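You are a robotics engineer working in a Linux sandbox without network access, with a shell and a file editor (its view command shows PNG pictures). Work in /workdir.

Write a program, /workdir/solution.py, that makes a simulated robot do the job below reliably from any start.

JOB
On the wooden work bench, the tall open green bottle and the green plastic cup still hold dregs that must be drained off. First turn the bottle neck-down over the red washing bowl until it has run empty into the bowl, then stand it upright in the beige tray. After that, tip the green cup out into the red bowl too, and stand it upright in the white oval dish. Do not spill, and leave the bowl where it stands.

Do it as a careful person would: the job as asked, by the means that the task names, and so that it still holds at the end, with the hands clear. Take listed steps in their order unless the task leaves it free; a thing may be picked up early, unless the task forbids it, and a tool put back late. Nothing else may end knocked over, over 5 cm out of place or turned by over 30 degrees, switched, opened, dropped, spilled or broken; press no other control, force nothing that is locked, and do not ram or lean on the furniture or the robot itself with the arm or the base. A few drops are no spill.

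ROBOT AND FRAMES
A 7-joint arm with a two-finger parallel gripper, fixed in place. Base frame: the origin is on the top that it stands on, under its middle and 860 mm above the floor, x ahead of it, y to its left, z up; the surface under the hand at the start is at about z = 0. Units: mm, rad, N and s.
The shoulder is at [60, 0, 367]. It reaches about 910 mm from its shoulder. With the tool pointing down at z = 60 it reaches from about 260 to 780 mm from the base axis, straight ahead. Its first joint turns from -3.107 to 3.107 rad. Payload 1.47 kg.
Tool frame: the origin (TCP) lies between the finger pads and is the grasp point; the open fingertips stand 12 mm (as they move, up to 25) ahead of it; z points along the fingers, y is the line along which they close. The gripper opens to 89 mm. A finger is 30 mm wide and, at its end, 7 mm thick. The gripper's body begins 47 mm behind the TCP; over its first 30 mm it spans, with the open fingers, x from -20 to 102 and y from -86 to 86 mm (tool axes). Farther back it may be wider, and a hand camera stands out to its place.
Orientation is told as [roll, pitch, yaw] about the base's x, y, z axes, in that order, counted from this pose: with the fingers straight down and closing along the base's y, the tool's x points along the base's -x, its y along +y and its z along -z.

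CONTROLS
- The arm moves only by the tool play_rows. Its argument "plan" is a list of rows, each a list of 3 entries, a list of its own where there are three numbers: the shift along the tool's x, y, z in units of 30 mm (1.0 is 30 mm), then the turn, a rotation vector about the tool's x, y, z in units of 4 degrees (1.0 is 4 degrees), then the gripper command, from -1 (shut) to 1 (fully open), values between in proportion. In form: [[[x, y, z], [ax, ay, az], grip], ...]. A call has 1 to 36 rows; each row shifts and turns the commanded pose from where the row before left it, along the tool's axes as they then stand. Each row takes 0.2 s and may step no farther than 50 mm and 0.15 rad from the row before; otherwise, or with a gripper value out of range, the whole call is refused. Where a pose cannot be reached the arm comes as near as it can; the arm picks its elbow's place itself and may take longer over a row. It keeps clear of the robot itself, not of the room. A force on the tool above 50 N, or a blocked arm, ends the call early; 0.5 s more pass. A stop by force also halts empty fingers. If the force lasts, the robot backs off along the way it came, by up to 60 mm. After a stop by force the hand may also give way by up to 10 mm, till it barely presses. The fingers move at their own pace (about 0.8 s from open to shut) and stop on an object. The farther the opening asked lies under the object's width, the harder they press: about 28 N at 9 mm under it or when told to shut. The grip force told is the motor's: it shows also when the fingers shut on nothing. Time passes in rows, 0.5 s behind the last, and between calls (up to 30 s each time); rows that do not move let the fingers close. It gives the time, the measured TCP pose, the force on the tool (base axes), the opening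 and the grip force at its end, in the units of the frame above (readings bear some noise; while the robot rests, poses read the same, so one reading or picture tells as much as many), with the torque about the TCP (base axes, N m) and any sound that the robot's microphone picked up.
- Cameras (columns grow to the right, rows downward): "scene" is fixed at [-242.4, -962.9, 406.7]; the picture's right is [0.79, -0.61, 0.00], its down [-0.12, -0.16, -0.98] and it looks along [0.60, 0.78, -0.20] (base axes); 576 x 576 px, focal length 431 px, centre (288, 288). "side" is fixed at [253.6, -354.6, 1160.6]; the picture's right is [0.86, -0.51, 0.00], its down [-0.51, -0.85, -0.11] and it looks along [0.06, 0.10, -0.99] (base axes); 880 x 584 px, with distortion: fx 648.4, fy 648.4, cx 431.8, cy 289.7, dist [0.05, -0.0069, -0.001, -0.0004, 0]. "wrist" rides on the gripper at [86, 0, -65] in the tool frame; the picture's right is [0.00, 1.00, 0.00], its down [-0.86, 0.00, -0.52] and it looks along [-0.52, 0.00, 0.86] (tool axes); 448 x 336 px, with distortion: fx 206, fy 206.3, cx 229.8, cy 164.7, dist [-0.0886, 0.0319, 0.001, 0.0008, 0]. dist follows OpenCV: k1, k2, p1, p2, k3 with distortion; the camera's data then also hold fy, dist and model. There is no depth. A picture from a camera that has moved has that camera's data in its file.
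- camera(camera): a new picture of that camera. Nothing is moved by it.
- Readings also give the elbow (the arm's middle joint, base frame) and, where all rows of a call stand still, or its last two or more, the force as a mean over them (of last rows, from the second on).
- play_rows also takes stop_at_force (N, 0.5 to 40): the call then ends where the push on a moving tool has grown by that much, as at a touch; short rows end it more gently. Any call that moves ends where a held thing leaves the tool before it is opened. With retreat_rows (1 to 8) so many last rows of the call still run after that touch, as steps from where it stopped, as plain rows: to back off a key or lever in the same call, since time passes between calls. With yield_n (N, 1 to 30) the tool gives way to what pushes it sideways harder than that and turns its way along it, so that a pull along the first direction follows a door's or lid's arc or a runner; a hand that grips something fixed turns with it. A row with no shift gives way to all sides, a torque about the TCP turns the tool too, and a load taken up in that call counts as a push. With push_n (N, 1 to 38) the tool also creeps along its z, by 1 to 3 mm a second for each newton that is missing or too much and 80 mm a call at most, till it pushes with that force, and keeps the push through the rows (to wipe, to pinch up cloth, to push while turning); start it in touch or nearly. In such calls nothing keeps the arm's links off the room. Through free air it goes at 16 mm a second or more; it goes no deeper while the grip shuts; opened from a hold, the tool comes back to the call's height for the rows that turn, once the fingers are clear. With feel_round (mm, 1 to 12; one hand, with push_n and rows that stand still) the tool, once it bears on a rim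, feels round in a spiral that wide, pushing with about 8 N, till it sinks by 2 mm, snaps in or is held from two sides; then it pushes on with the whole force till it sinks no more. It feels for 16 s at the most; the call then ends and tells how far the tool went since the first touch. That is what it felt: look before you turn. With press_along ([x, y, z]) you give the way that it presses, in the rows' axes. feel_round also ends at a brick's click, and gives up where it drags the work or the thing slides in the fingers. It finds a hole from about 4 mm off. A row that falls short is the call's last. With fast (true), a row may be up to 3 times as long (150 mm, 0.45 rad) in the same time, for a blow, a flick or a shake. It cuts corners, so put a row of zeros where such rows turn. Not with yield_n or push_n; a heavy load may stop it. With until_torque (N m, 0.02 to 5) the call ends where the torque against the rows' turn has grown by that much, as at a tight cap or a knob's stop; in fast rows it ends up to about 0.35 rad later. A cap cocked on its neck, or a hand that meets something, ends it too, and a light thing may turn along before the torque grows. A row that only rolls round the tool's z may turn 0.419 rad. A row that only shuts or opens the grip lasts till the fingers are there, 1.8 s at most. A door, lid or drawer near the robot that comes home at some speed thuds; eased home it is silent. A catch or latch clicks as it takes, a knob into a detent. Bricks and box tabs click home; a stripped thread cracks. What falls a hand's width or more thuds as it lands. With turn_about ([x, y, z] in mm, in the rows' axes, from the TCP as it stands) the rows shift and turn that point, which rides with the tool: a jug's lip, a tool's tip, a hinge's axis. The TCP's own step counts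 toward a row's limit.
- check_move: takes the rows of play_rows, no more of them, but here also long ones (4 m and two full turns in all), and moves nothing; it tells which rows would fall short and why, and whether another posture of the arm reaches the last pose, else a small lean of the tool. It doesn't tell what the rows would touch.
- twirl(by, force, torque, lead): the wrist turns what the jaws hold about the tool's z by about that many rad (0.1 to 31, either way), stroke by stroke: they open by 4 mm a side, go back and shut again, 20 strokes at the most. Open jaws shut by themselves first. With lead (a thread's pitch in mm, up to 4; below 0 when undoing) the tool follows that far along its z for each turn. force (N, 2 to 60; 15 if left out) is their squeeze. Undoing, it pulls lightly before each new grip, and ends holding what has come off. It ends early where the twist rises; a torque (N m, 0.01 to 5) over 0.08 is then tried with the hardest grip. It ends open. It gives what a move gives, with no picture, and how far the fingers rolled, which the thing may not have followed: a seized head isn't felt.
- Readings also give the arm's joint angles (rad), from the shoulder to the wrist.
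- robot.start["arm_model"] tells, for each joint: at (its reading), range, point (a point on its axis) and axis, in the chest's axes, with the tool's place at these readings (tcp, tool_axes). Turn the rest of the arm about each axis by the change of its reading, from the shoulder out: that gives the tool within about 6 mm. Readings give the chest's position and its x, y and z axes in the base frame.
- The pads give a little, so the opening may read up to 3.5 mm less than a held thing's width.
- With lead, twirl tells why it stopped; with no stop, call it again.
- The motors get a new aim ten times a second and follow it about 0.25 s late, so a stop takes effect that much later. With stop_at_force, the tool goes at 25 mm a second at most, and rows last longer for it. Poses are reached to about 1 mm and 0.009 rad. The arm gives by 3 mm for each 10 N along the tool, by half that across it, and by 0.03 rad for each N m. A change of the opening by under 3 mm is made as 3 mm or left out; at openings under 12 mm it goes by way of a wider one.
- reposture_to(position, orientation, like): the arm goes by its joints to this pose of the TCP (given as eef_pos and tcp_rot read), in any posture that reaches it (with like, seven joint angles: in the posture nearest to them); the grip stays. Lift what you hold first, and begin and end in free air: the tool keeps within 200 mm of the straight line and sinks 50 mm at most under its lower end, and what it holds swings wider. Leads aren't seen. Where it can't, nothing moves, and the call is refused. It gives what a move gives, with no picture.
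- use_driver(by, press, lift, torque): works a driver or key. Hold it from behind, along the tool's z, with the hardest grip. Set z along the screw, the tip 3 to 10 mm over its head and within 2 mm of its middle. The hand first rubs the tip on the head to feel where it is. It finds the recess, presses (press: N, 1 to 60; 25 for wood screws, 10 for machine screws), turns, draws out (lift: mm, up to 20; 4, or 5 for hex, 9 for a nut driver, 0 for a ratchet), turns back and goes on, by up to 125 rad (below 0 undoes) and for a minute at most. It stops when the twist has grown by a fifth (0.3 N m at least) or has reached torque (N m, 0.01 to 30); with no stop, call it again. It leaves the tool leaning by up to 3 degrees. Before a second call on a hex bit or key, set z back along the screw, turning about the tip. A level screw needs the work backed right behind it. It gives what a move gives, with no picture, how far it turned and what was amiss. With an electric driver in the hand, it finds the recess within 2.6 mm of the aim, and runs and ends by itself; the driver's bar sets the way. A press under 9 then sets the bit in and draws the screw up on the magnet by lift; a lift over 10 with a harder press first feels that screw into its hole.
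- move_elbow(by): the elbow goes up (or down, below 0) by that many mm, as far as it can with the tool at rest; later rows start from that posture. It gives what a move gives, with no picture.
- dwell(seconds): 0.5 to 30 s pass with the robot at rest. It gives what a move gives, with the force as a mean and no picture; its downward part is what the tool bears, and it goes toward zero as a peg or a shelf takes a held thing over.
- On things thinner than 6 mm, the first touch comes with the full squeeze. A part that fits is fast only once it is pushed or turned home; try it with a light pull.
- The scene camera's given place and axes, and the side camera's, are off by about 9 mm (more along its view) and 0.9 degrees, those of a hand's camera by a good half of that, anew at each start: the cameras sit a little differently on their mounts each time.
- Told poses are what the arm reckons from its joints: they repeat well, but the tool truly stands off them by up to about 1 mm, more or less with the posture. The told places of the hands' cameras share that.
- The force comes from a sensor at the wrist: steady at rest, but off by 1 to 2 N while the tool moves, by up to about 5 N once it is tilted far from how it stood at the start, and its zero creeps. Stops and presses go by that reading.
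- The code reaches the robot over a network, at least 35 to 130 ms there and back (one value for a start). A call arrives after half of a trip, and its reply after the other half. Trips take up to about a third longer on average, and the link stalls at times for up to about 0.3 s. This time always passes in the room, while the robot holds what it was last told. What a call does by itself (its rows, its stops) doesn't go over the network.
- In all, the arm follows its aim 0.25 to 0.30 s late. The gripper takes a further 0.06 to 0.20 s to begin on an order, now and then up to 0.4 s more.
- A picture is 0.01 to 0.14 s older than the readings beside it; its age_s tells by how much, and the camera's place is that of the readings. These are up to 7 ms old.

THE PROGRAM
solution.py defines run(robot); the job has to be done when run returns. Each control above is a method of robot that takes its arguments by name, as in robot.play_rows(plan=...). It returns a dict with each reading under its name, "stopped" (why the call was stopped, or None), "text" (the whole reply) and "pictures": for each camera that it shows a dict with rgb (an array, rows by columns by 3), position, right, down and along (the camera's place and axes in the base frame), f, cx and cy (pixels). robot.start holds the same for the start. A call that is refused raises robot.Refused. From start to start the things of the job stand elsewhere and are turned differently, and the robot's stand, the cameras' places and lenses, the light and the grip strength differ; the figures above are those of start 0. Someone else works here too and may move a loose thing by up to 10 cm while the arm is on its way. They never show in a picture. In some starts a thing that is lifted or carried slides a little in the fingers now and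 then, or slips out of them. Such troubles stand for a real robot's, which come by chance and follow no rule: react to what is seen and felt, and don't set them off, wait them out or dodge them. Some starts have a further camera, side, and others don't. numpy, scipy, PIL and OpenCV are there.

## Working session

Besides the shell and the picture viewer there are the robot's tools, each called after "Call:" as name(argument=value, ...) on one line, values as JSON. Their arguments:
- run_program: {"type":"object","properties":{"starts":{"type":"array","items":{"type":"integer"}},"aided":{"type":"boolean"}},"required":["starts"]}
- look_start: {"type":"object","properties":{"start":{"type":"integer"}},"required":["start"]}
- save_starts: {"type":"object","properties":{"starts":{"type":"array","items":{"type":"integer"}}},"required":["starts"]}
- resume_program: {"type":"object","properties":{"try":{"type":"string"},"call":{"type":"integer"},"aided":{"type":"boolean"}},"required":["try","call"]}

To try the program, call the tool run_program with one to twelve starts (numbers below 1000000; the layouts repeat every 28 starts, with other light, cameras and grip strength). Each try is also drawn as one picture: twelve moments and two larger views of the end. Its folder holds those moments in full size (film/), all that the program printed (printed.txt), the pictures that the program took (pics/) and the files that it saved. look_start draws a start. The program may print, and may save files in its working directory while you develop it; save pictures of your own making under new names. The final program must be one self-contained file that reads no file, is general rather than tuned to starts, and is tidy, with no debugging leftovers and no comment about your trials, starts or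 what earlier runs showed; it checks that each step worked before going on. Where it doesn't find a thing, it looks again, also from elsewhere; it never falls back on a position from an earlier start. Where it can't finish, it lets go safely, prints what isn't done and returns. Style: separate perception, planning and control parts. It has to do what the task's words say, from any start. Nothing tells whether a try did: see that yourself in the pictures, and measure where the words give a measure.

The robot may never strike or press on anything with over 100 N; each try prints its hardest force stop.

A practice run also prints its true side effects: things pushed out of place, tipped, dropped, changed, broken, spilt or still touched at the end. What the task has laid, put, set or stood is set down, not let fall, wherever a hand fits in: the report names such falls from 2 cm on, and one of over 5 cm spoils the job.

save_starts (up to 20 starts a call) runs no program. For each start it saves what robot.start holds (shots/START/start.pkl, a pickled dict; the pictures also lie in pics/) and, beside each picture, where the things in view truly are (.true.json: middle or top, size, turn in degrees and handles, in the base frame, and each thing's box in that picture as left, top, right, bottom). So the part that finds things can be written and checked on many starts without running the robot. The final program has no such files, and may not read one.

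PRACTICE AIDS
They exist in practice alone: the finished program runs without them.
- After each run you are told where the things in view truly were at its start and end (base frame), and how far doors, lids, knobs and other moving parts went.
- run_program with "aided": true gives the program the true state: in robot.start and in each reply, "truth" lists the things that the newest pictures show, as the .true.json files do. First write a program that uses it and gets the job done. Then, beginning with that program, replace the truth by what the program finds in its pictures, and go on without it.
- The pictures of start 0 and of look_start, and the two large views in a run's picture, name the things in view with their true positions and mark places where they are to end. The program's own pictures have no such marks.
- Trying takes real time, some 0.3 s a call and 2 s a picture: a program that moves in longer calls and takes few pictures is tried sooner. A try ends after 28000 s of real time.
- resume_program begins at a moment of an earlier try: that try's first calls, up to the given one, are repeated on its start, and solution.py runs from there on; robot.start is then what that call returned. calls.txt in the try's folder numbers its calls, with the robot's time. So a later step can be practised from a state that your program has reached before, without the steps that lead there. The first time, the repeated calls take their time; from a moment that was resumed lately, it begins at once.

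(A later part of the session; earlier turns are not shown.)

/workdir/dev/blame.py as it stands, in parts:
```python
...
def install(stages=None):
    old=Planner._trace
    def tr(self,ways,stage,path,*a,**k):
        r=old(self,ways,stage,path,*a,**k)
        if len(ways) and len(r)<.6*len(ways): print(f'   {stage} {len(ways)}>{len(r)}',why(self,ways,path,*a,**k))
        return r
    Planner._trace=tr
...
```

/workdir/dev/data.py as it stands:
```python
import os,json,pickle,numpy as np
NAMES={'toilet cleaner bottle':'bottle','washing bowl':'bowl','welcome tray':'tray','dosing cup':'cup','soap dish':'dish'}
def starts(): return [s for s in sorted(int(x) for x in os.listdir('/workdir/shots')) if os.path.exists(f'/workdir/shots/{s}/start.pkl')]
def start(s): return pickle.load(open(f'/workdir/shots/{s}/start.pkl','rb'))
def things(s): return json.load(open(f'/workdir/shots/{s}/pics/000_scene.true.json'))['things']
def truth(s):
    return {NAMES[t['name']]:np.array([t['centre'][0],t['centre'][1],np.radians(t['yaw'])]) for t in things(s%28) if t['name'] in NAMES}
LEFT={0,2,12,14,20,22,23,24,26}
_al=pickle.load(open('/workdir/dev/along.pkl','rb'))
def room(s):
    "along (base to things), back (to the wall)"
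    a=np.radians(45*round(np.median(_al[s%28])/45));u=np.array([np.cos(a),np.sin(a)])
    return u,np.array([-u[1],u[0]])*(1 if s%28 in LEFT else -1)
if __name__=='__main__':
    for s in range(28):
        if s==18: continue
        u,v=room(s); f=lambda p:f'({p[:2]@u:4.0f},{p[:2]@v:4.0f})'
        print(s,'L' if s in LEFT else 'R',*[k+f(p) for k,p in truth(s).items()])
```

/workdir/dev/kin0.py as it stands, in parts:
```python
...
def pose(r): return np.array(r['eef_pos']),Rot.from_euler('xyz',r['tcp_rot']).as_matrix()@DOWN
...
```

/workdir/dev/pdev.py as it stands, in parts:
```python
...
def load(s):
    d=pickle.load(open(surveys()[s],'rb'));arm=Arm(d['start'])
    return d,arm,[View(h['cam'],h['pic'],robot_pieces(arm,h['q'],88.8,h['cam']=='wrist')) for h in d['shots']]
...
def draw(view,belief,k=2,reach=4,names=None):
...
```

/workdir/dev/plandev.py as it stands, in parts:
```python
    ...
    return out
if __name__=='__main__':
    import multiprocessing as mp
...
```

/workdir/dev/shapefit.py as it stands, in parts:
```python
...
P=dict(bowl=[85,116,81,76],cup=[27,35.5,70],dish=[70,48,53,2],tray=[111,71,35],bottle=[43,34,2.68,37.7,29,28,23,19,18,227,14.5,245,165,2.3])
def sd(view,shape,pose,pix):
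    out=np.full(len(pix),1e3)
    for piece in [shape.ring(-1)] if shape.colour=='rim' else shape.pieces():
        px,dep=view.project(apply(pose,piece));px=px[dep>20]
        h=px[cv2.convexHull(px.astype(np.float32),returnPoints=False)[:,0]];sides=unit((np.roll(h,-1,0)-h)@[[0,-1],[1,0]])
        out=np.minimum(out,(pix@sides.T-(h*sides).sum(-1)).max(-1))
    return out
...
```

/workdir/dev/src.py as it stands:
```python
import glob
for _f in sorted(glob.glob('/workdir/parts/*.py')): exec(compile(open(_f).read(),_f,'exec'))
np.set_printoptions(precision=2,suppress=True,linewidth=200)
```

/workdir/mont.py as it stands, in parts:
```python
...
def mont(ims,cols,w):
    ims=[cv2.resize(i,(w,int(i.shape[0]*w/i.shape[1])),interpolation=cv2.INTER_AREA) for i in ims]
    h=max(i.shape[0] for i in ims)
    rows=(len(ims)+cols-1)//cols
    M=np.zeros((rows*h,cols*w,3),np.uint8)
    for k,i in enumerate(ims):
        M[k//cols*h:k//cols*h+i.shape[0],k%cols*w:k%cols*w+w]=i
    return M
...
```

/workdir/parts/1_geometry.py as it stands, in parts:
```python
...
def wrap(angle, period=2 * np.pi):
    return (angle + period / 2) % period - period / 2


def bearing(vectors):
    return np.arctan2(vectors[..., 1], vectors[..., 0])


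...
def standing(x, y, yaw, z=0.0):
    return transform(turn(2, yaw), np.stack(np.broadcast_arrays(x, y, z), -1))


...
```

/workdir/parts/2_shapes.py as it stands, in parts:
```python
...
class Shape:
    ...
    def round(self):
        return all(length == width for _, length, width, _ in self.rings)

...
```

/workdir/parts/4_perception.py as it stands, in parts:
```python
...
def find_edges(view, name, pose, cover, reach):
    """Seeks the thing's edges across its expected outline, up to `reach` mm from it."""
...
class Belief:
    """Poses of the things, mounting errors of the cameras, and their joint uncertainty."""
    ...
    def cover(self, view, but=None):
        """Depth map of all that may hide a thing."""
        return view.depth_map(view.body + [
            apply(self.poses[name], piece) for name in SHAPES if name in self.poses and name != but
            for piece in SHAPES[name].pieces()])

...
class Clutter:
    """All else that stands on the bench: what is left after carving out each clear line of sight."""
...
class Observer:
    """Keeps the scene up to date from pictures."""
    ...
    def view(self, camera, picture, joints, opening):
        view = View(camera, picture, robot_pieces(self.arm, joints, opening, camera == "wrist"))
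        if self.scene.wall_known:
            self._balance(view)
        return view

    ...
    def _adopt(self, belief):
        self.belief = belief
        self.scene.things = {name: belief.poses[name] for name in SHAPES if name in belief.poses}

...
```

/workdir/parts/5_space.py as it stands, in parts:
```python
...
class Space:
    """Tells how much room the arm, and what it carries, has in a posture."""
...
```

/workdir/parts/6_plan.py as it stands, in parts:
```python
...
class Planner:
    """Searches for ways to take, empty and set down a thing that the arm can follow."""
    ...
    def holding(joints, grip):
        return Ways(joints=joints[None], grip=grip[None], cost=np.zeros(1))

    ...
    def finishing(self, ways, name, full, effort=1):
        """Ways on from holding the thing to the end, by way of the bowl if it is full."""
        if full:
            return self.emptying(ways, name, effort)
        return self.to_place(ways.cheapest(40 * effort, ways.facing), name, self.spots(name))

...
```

View /workdir/runs/009_start6/film.png

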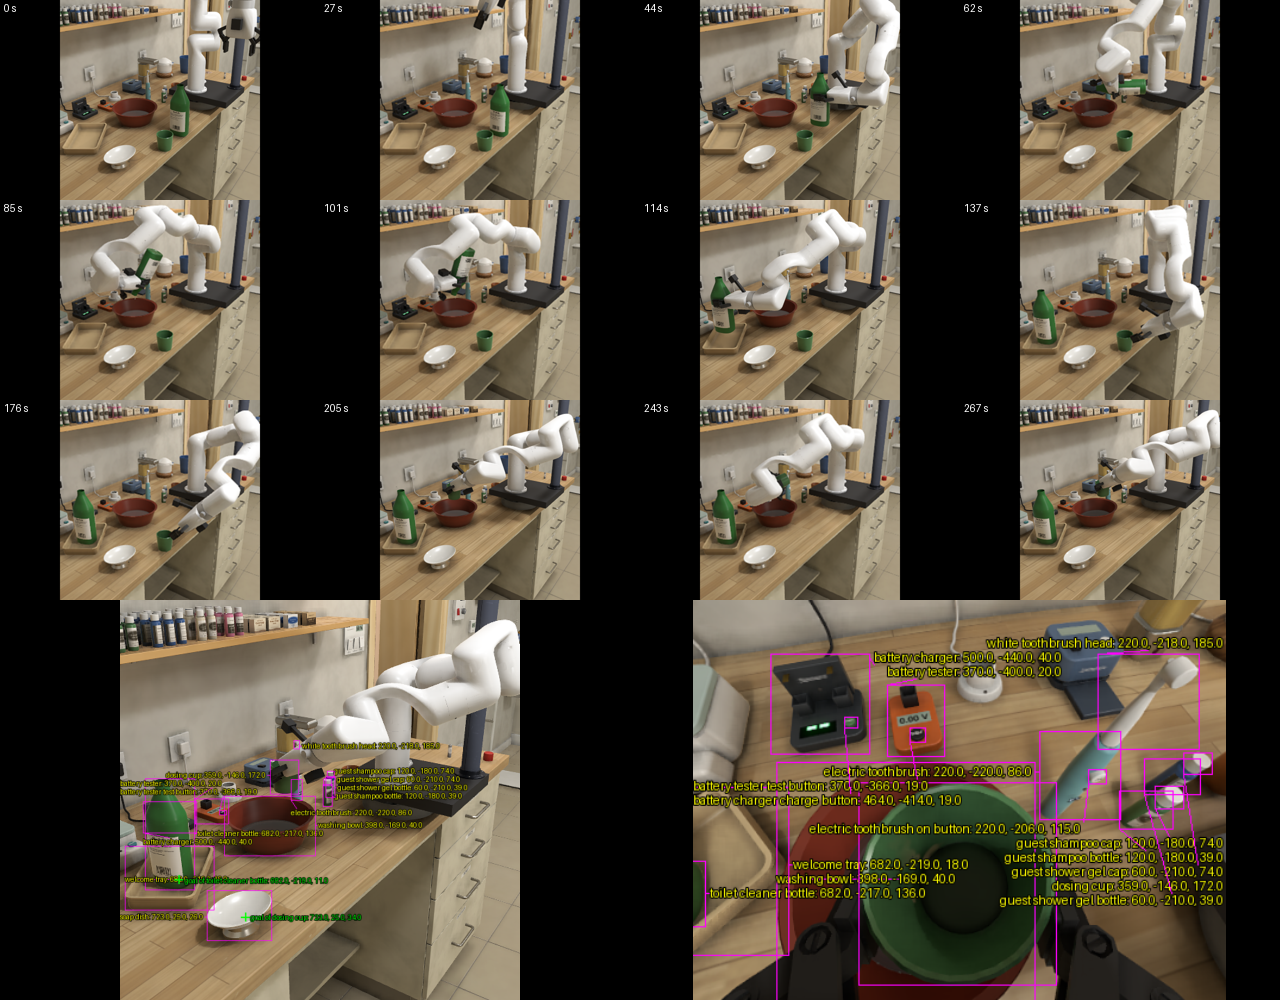

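```bash
cd /workdir/dev; cat >> pdev.py <<'E'
def run_dir(tag): return sorted(glob.glob(f'/workdir/runs/*{tag}'))[-1]
def looks(tag):
    d=pickle.load(open(run_dir(tag)+'/looks.pkl','rb'));d['arm']=Arm(d['start']);d['by']={l['n']:l for l in d['looks']};return d
def view_of(d,l):
    o=Observer(d['arm']);o.scene.along,o.scene.back,o.scene.wall_known=d['along'],d['back'],True;o.wood=dict(l['wood']);o._adopt(Belief(dict(l['poses']),l['cov']))
    if l['held']: o._adopt(Belief({**l['poses'],l['held'][0]:l['tool']@l['held'][1]},l['cov']))
    return o,o.view(l['cam'],l['pic'],l['q'],l['opening'])
def show(tag,ns,cols=3,w=600,overlay=True,out='a'):
    d=looks(tag);ims=[]
    for n in ns:
        o,v=view_of(d,d['by'][n]);im=draw(v,o.belief) if overlay else v.rgb.astype(np.uint8)[...,::-1].copy()
        cv2.putText(im,str(n),(5,30),0,1,(0,0,255),2);ims.append(im)
    cv2.imwrite(f'/workdir/v/{out}.png',mont(ims,cols,w))
E
python -c "
from pdev import *
show('009_start6',[106,118,122,157,58,23],3,660)
d=looks('009_start6');print(d['by'][122]['truth'][:5]);print(d['calls'][54][2]['text'])"
```

```text
[{'name': 'toilet cleaner bottle', 'centre': [682.0, -217.0, 136.0], 'size': [88.0, 70.0, 263.0], 'yaw': -74.0, 'tilt': 0, 'foot_top_z': [4.0, 267.0]}, {'name': 'washing bowl', 'centre': [398.0, -169.0, 40.0], 'size': [232.0, 232.0, 81.0], 'yaw': 102.0, 'tilt': 0, 'foot_top_z': [0.0, 81.0]}, {'name': 'welcome tray', 'centre': [682.0, -219.0, 18.0], 'size': [220.0, 140.0, 35.0], 'yaw': 34.0, 'tilt': 0, 'foot_top_z': [0.0, 35.0]}, {'name': 'dosing cup', 'centre': [528.0, 103.0, 90.0], 'size': [72.0, 68.0, 70.0], 'yaw': -177.0, 'tilt': 0, 'foot_top_z': [55.0, 125.0]}, {'name': 'soap dish', 'centre': [723.0, 25.0, 26.0], 'size': [140.0, 96.0, 53.0], 'yaw': -5.0, 'tilt': 0, 'foot_top_z':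 [0.0, 53.0]}]
time_s: 95.8
eef_pos: [391.1, -147.5, 242.0]
tcp_rot: [1.382, -1.333, 1.654]
force: [0.1, -0.1, -0.8]
mean force: [0.3, -0.12, -0.97]
wrist_torque: [0.14, 0.07, -0.01]
opening: 66.8
finger_force: 27.4
joint angles: [0.068, 1.094, -0.518, 1.227, -0.086, 2.37, -0.29]
elbow: [342.1, -7.0, 461.1]
chest position: [-0.1, -0.1, 367.0]
chest axes: [[1.0, 0.0, 0.0], [0.0, 1.0, 0.0], [0.0, 0.0, 1.0]]
```

View /workdir/v/a.png

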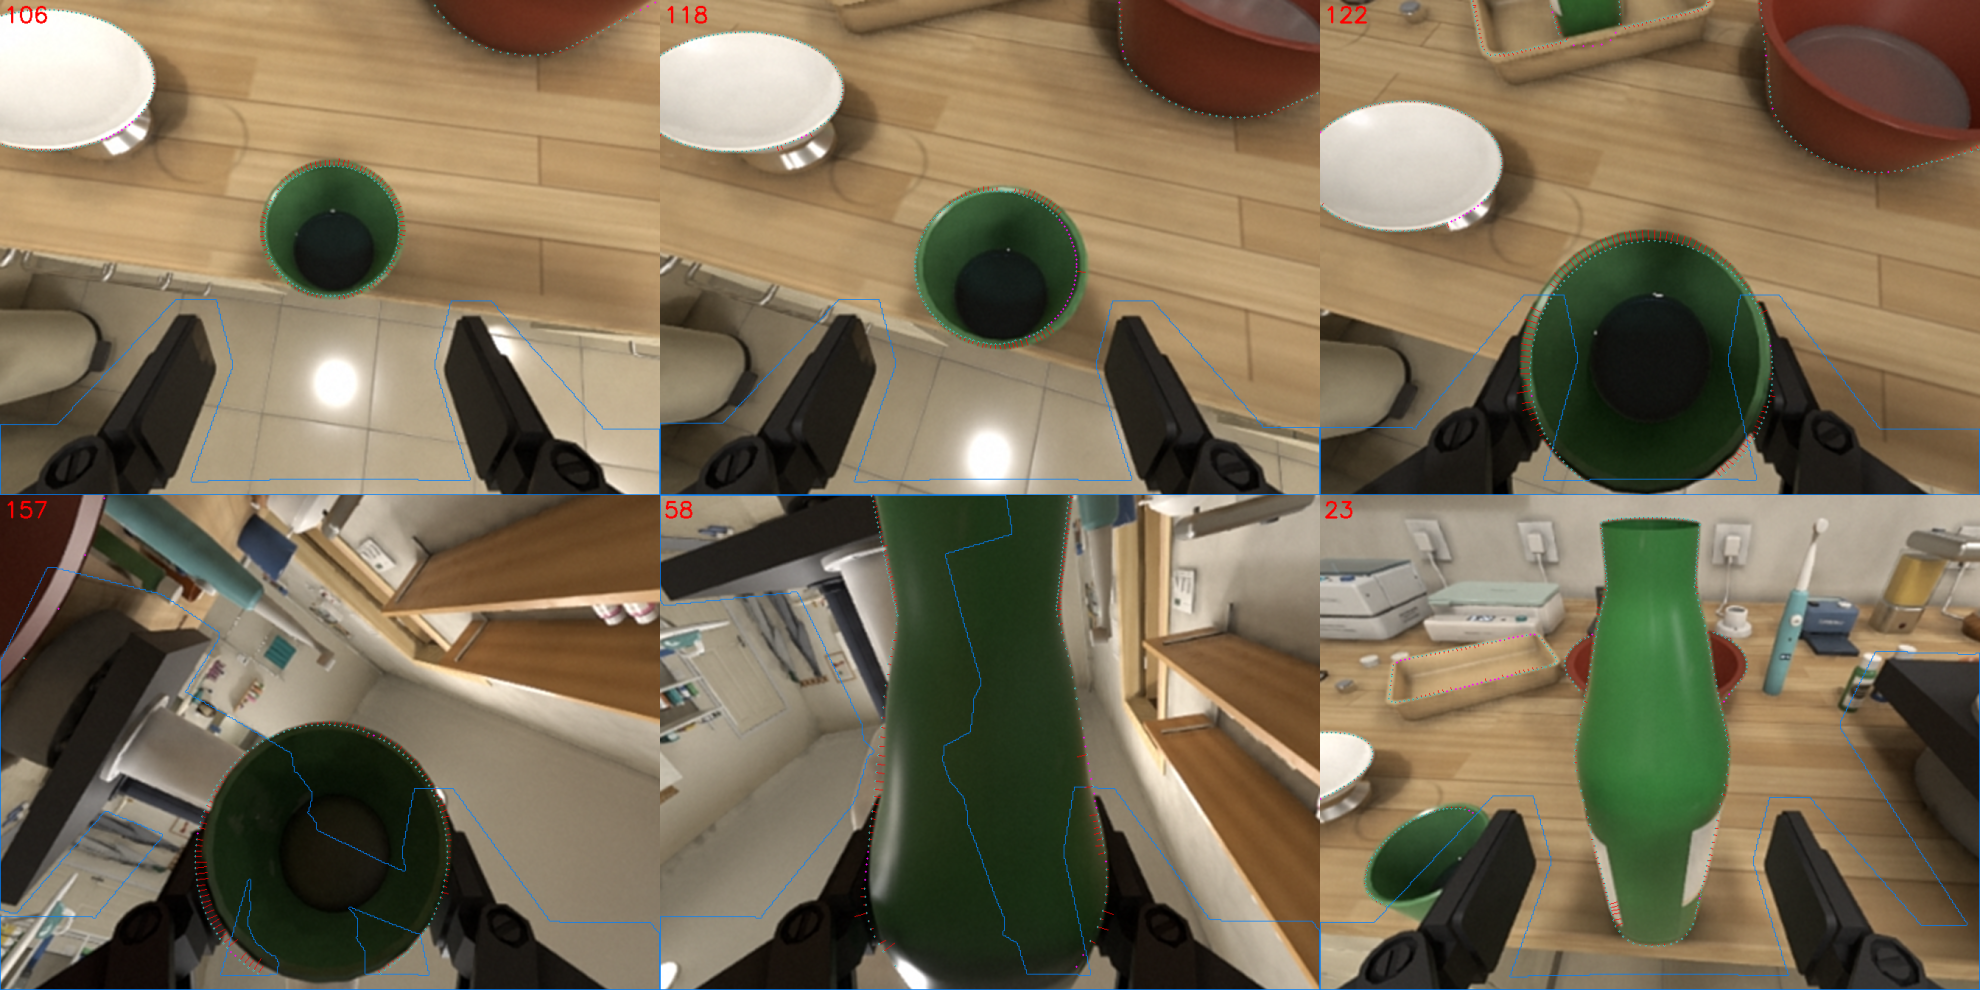

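```bash
cd /workdir/dev; cat >> plandev.py <<'E'
def scene_of(d,l):
    o,v=view_of(d,l);sc=o.scene;c=Clutter.__new__(Clutter);c.axes=np.array([sc.along,sc.back,UP]);c.front=d['front']
    c.solid=Clutter.LEVELS<d['heights'][...,None];c.field=(7*ndimage.distance_transform_edt(~c.solid)).astype(np.float32);sc.clutter=c
    return Planner(Space(d['arm'],sc),np.random.default_rng(0))
E
python - <<'E'
s=open('plandev.py').read();a=s.index("if __name__");b=s.index('def scene_of');open('plandev.py','w').write(s[:a]+s[b:]+s[a:b])
E
cat > t.py <<'E'
from blame import *
from shapefit import sd
d=looks('009_start6');T=[t for t in d['by'][118]['truth'] if t['name']=='dosing cup'][0];print(T)
ref=d['by'][114]
for ns in ([79,81,91,93,95],[104,106,114,116,118]):
  E=[]
  for n in ns:
    l=dict(d['by'][n],poses=ref['poses'],cov=ref['cov']);o,v=view_of(d,l);o.belief.aim([v])
    SHAPES['cup']=replace(SHAPES['cup'],rings=((0,27.1,27.1,2),(70.5,35,35,2)));e=find_edges(v,'cup',o.belief.poses['cup'],o.belief.cover(v,'cup'),6);E.append((v,e.pixels[e.strength>.5]))
  def f(p): return np.concatenate([sd(v,replace(SHAPES['cup'],rings=((0,27.3,27.3,2),(p[5],p[3],p[4],2))),standing(*p[:3]),px) for v,px in E])
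  r=optimize.least_squares(f,[*T['centre'][:2],.1,36,34,70],loss='soft_l1',diff_step=1e-4);print(r.x,np.median(np.abs(r.fun)))
  v,px=E[-1];ray=np.c_[(px-v.centre)/v.focal,np.ones(len(px))]@v.pose[:3,:3].T;P=v.pose[:3,3]+ray*((70-v.pose[2,3])/ray[:,2])[:,None]-[*T['centre'][:2],0]
  a=np.degrees(wrap(bearing(P)-np.radians(T['yaw'])));print([round(float(np.median(np.hypot(*P[np.abs(wrap(a-k,360))<10,:2].T))),1) for k in range(0,360,20)])
install();l=d['by'][163];P=scene_of(d,l);print(len(P.finishing(P.holding(l['q'],l['held'][1]),'cup',False)),l['q'])
E
python t.py 2>&1 | grep -v Warn
```

```text
{'name': 'dosing cup', 'centre': [528.0, 104.0, 35.0], 'size': [72.0, 68.0, 70.0], 'yaw': -177.0, 'tilt': 0, 'foot_top_z': [0.0, 70.0]}
[528.73 105.78   0.18  35.4   35.21  72.24] 0.4759097562289831
[34.8, 34.6, 34.6, 34.8, 35.1, 34.7, 35.7, 36.9, 37.0, 37.2, 37.5, 37.4, 37.3, 37.2, 36.6, 36.2, 35.7, 35.2]
[528.64 106.34   0.21  34.86  34.76  73.65] 0.4613548820766482
[34.7, 34.6, 34.5, 34.7, 35.0, 34.0, 35.9, 36.1, 35.3, 36.9, 37.2, 37.2, 37.2, 37.0, 36.8, 36.4, 35.9, 35.5]
   transfer 48>17 ok:17 q4-:16 sing:13 L5-bottle:1 q6-:1
15 [ 1.67  1.28 -1.38  2.6   0.51  0.85  1.5 ]
```

```bash
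cd /workdir; ls -la parts dev; wc -l parts/*.py; cat solution.py; cat parts/1_geometry.py parts/2_shapes.py
```

```text
dev:
total 21696
drwxr-xr-x 3 agent agent     4096 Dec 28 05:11 .
drwxr-xr-x 9 agent agent     4096 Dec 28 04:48 ..
drwxr-xr-x 2 agent agent     4096 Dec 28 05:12 __pycache__
-rw-r--r-- 1 agent agent     1385 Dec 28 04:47 along.pkl
-rw-r--r-- 1 agent agent     1420 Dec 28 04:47 bdir.py
-rw-r--r-- 1 agent agent     2466 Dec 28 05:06 blame.py
-rw-r--r-- 1 agent agent     3370 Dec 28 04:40 carve.py
-rw-r--r-- 1 agent agent     1250 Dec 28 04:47 cols.py
-rw-r--r-- 1 agent agent     1140 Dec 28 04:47 data.py
-rw-r--r-- 1 agent agent     3134 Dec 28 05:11 harness.py
-rw-r--r-- 1 agent agent  2383276 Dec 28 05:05 heights.pkl
-rw-r--r-- 1 agent agent 19739445 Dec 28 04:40 hull.pkl
-rw-r--r-- 1 agent agent     2329 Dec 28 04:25 kin0.py
-rw-r--r-- 1 agent agent     1198 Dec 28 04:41 ortho.py
-rw-r--r-- 1 agent agent      914 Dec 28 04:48 ovl.py
-rw-r--r-- 1 agent agent     2596 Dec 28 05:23 pdev.py
-rw-r--r-- 1 agent agent     2304 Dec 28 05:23 plandev.py
-rw-r--r-- 1 agent agent     2148 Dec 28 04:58 shapefit.py
-rw-r--r-- 1 agent agent      766 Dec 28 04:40 showhull.py
-rw-r--r-- 1 agent agent      460 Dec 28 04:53 showsurv.py
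-rw-r--r-- 1 agent agent      666 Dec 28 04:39 sil.py
-rw-r--r-- 1 agent agent      166 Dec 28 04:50 src.py
-rw-r--r-- 1 agent agent     2266 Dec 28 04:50 surv.py
-rw-r--r-- 1 agent agent     1213 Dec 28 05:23 t.py

parts:
total 96
drwxr-xr-x 2 agent agent  4096 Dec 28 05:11 .
drwxr-xr-x 9 agent agent  4096 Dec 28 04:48 ..
-rw-r--r-- 1 agent agent  3802 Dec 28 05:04 1_geometry.py
-rw-r--r-- 1 agent agent  3925 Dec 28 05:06 2_shapes.py
-rw-r--r-- 1 agent agent  6199 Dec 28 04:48 3_arm.py
-rw-r--r-- 1 agent agent 26804 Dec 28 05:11 4_perception.py
-rw-r--r-- 1 agent agent 10209 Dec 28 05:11 5_space.py
-rw-r--r-- 1 agent agent 15500 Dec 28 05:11 6_plan.py
-rw-r--r-- 1 agent agent  3846 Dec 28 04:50 7_control.py
-rw-r--r-- 1 agent agent 11606 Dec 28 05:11 8_job.py
  116 parts/1_geometry.py
   77 parts/2_shapes.py
  121 parts/3_arm.py
  508 parts/4_perception.py
  204 parts/5_space.py
  290 parts/6_plan.py
   81 parts/7_control.py
  263 parts/8_job.py
 1660 total
import sys; sys.path.insert(0,'/workdir/dev')
def run(robot):
    import harness
    harness.run(robot)
"""Drain the green bottle and the green cup into the red bowl, then put each in its place.

Parts: geometry, shapes, the arm's model, perception, planning, control and the job itself.
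Lengths are in mm, angles in rad, and poses are 4 x 4 matrices in the base frame.
"""
import contextlib
import itertools
from dataclasses import dataclass, field, replace

import cv2
import numpy as np
from scipy import ndimage, optimize
from scipy.spatial.transform import Rotation


class Trouble(Exception):
    """A step could not be done."""


# ======================================================================================
# Geometry
# ======================================================================================

UP = np.array([0.0, 0.0, 1.0])
FINGERS_DOWN = np.diag([-1.0, 1.0, -1.0])


def transform(rotation=np.eye(3), position=np.zeros(3)):
    """Poses from rotations and positions; leading axes broadcast."""
    rotation, position = np.asarray(rotation, float), np.asarray(position, float)
    poses = np.zeros(np.broadcast_shapes(rotation.shape[:-2], position.shape[:-1]) + (4, 4))
    poses[..., :3, :3], poses[..., :3, 3], poses[..., 3, 3] = rotation, position, 1.0
    return poses


def inverse(poses):
    back = np.swapaxes(poses[..., :3, :3], -1, -2)
    return transform(back, -(back @ poses[..., :3, 3:])[..., 0])


def apply(poses, points):
    """Points (n x 3) carried by one or many poses."""
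    return points @ np.swapaxes(poses[..., :3, :3], -1, -2) + poses[..., None, :3, 3]


def shifted(poses, offset):
    return transform(position=offset) @ poses


def turn(axis, angle):
    """Rotations about the coordinate axis of that number."""
    cos, sin = np.cos(angle), np.sin(angle)
    i, j = (axis + 1) % 3, (axis + 2) % 3
    out = np.zeros(np.shape(angle) + (3, 3))
    out[..., axis, axis] = 1.0
    out[..., i, i], out[..., i, j], out[..., j, i], out[..., j, j] = cos, -sin, sin, cos
    return out


def rotation_vector(rotations):
    r = rotations
    axis = 0.5 * np.stack([r[..., 2, 1] - r[..., 1, 2], r[..., 0, 2] - r[..., 2, 0],
                           r[..., 1, 0] - r[..., 0, 1]], -1)
    sin = np.linalg.norm(axis, axis=-1, keepdims=True)
    cos = 0.5 * (np.trace(r, axis1=-2, axis2=-1)[..., None] - 1.0)
    return axis * np.arctan2(sin, cos) / np.maximum(sin, 1e-9)


def nudged(pose, change):
    """The pose after a shift (3 numbers) and a turn (3 numbers) in its own axes."""
    return pose @ transform(cv2.Rodrigues(np.array(change[3:], float))[0], change[:3])


def blend(first, last, part):
    """The pose that lies this part of the way from one pose to another."""
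    step = inverse(first) @ last
    return nudged(first, part * np.r_[step[:3, 3], rotation_vector(step[:3, :3])])


def gap(first, last):
    """Distance and angle between poses."""
    step = inverse(first) @ last
    return (np.linalg.norm(step[..., :3, 3], axis=-1),
            np.linalg.norm(rotation_vector(step[..., :3, :3]), axis=-1))


def unit(vectors):
    return vectors / np.maximum(np.linalg.norm(vectors, axis=-1, keepdims=True), 1e-9)


def wrap(angle, period=2 * np.pi):
    return (angle + period / 2) % period - period / 2


def bearing(vectors):
    return np.arctan2(vectors[..., 1], vectors[..., 0])


def heading(angle):
    return np.stack([np.cos(angle), np.sin(angle), np.zeros(np.shape(angle))], -1)


def lean(poses):
    """Angle between a pose's z axis and the vertical."""
    return np.arccos(np.clip(poses[..., 2, 2], -1.0, 1.0))


def standing(x, y, yaw, z=0.0):
    return transform(turn(2, yaw), np.stack(np.broadcast_arrays(x, y, z), -1))


def combinations(*choices):
    """One array for each list of choices, together holding all their combinations."""
    return [grid.ravel() for grid in np.meshgrid(*choices, indexing="ij")]


# ======================================================================================
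# Shapes of the things
# ======================================================================================

@dataclass(frozen=True)
class Shape:
    """A thing in its own frame: origin under its middle, x along its length, z up."""
    colour: str
    rings: tuple        # sections (z, half length, half width, squareness), from the bottom up
    probes: tuple       # where its colour is to be seen or not: (ring, growth, weight)
    blocks: tuple       # its room: (half length, half width, corner radius, height)
    balls: tuple = ()   # its room when carried: (x, y, z, radius)
    floor: float = 0.0  # height at which something stands in it
    waists: tuple = ()  # rings that part it into convex pieces

    @property
    def height(self):
        return self.rings[-1][0]

    @property
    def round(self):
        return all(length == width for _, length, width, _ in self.rings)

    def ring(self, index, count=48, grow=0.0):
        z, length, width, squareness = self.rings[index]
        x, y, _ = heading(np.arange(count) * 2 * np.pi / count).T
        scale = (np.abs(x) ** squareness + np.abs(y) ** squareness) ** (-1 / squareness)
        return np.c_[(length + grow) * x * scale, (width + grow) * y * scale, np.full(count, z)]

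    def pieces(self):
        """Points on each of its convex pieces."""
        cuts = (0, *self.waists, len(self.rings) - 1)
        return [np.concatenate([self.ring(index) for index in range(first, last + 1)])
                for first, last in itertools.pairwise(cuts)]


SHAPES = {
    "bowl": Shape("red", rings=((0, 81.5, 81.5, 2), (79, 116, 116, 2)),
                  probes=((1, -12, 1.0), (1, 14, -0.6)), blocks=((117, 117, 117, 82),)),
    "bottle": Shape("green",
                    rings=((0, 40, 31, 2.7), (5, 43, 34, 2.7), (165, 43, 34, 2.7),
                           (180, 37.5, 29, 2.7), (200, 27.5, 23.3, 2.4), (218, 18.7, 18.2, 2.1),
                           (227, 14.5, 14.5, 2), (245, 14.5, 14.5, 2)),
                    probes=((1, -12, 0.3), (3, -10, 0.3), (4, -9, 0.2), (6, -6, 0.2)),
                    blocks=((44, 35, 26, 185), (35, 28, 24, 215), (19, 19, 19, 264)),
                    balls=((23, 14, 16, 22), (23, -14, 16, 22), (-23, 14, 16, 22), (-23, -14, 16, 22),
                           (0, 0, 55, 45), (0, 0, 90, 45), (0, 0, 125, 45), (0, 0, 160, 44),
                           (0, 0, 200, 31), (0, 0, 236, 20)),
                    waists=(6,)),
    "cup": Shape("green", rings=((0, 27.1, 27.1, 2), (71, 33.1, 33.1, 2)),
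                 probes=((0, -5, 0.4), (1, -4, 0.6), (1, 14, -0.5)),
                 blocks=((35, 35, 35, 71),),
                 balls=((0, 0, 25, 33), (16, 16, 60, 16), (16, -16, 60, 16), (-16, 16, 60, 16),
                        (-16, -16, 60, 16), (0, 0, 48, 35))),
    "dish": Shape("white", rings=((30, 30, 20, 2), (51, 70.4, 50.8, 2)),
                  probes=((1, -8, 0.7), (1, -30, 0.3), (1, 10, -0.9)),
                  blocks=((71, 51, 48, 54),), floor=33.0),
    "tray": Shape("rim", rings=((0, 104, 64, 14), (35, 110.7, 70.8, 14)),
                  probes=((1, 0, 1.3), (1, -20, -0.8)), blocks=((114, 74, 15, 36),), floor=5.0),
}
TALLEST = 275.0  # nothing on the bench stands higher


@dataclass
class Scene:
    """What is known of the bench and the things on it."""
    along: np.ndarray = None  # along the bench, from the robot towards the things
    back: np.ndarray = None   # towards the wall
    wall_known: bool = False  # if not, the wall may lie on either side
    things: dict = field(default_factory=dict)  # name: pose
    clutter: object = None    # everything else on the bench

    def place(self, along, back, z=0.0):
        along, back, z = (np.asarray(part, float)[..., None] for part in (along, back, z))
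        return along * self.along + back * self.back + z * UP
```

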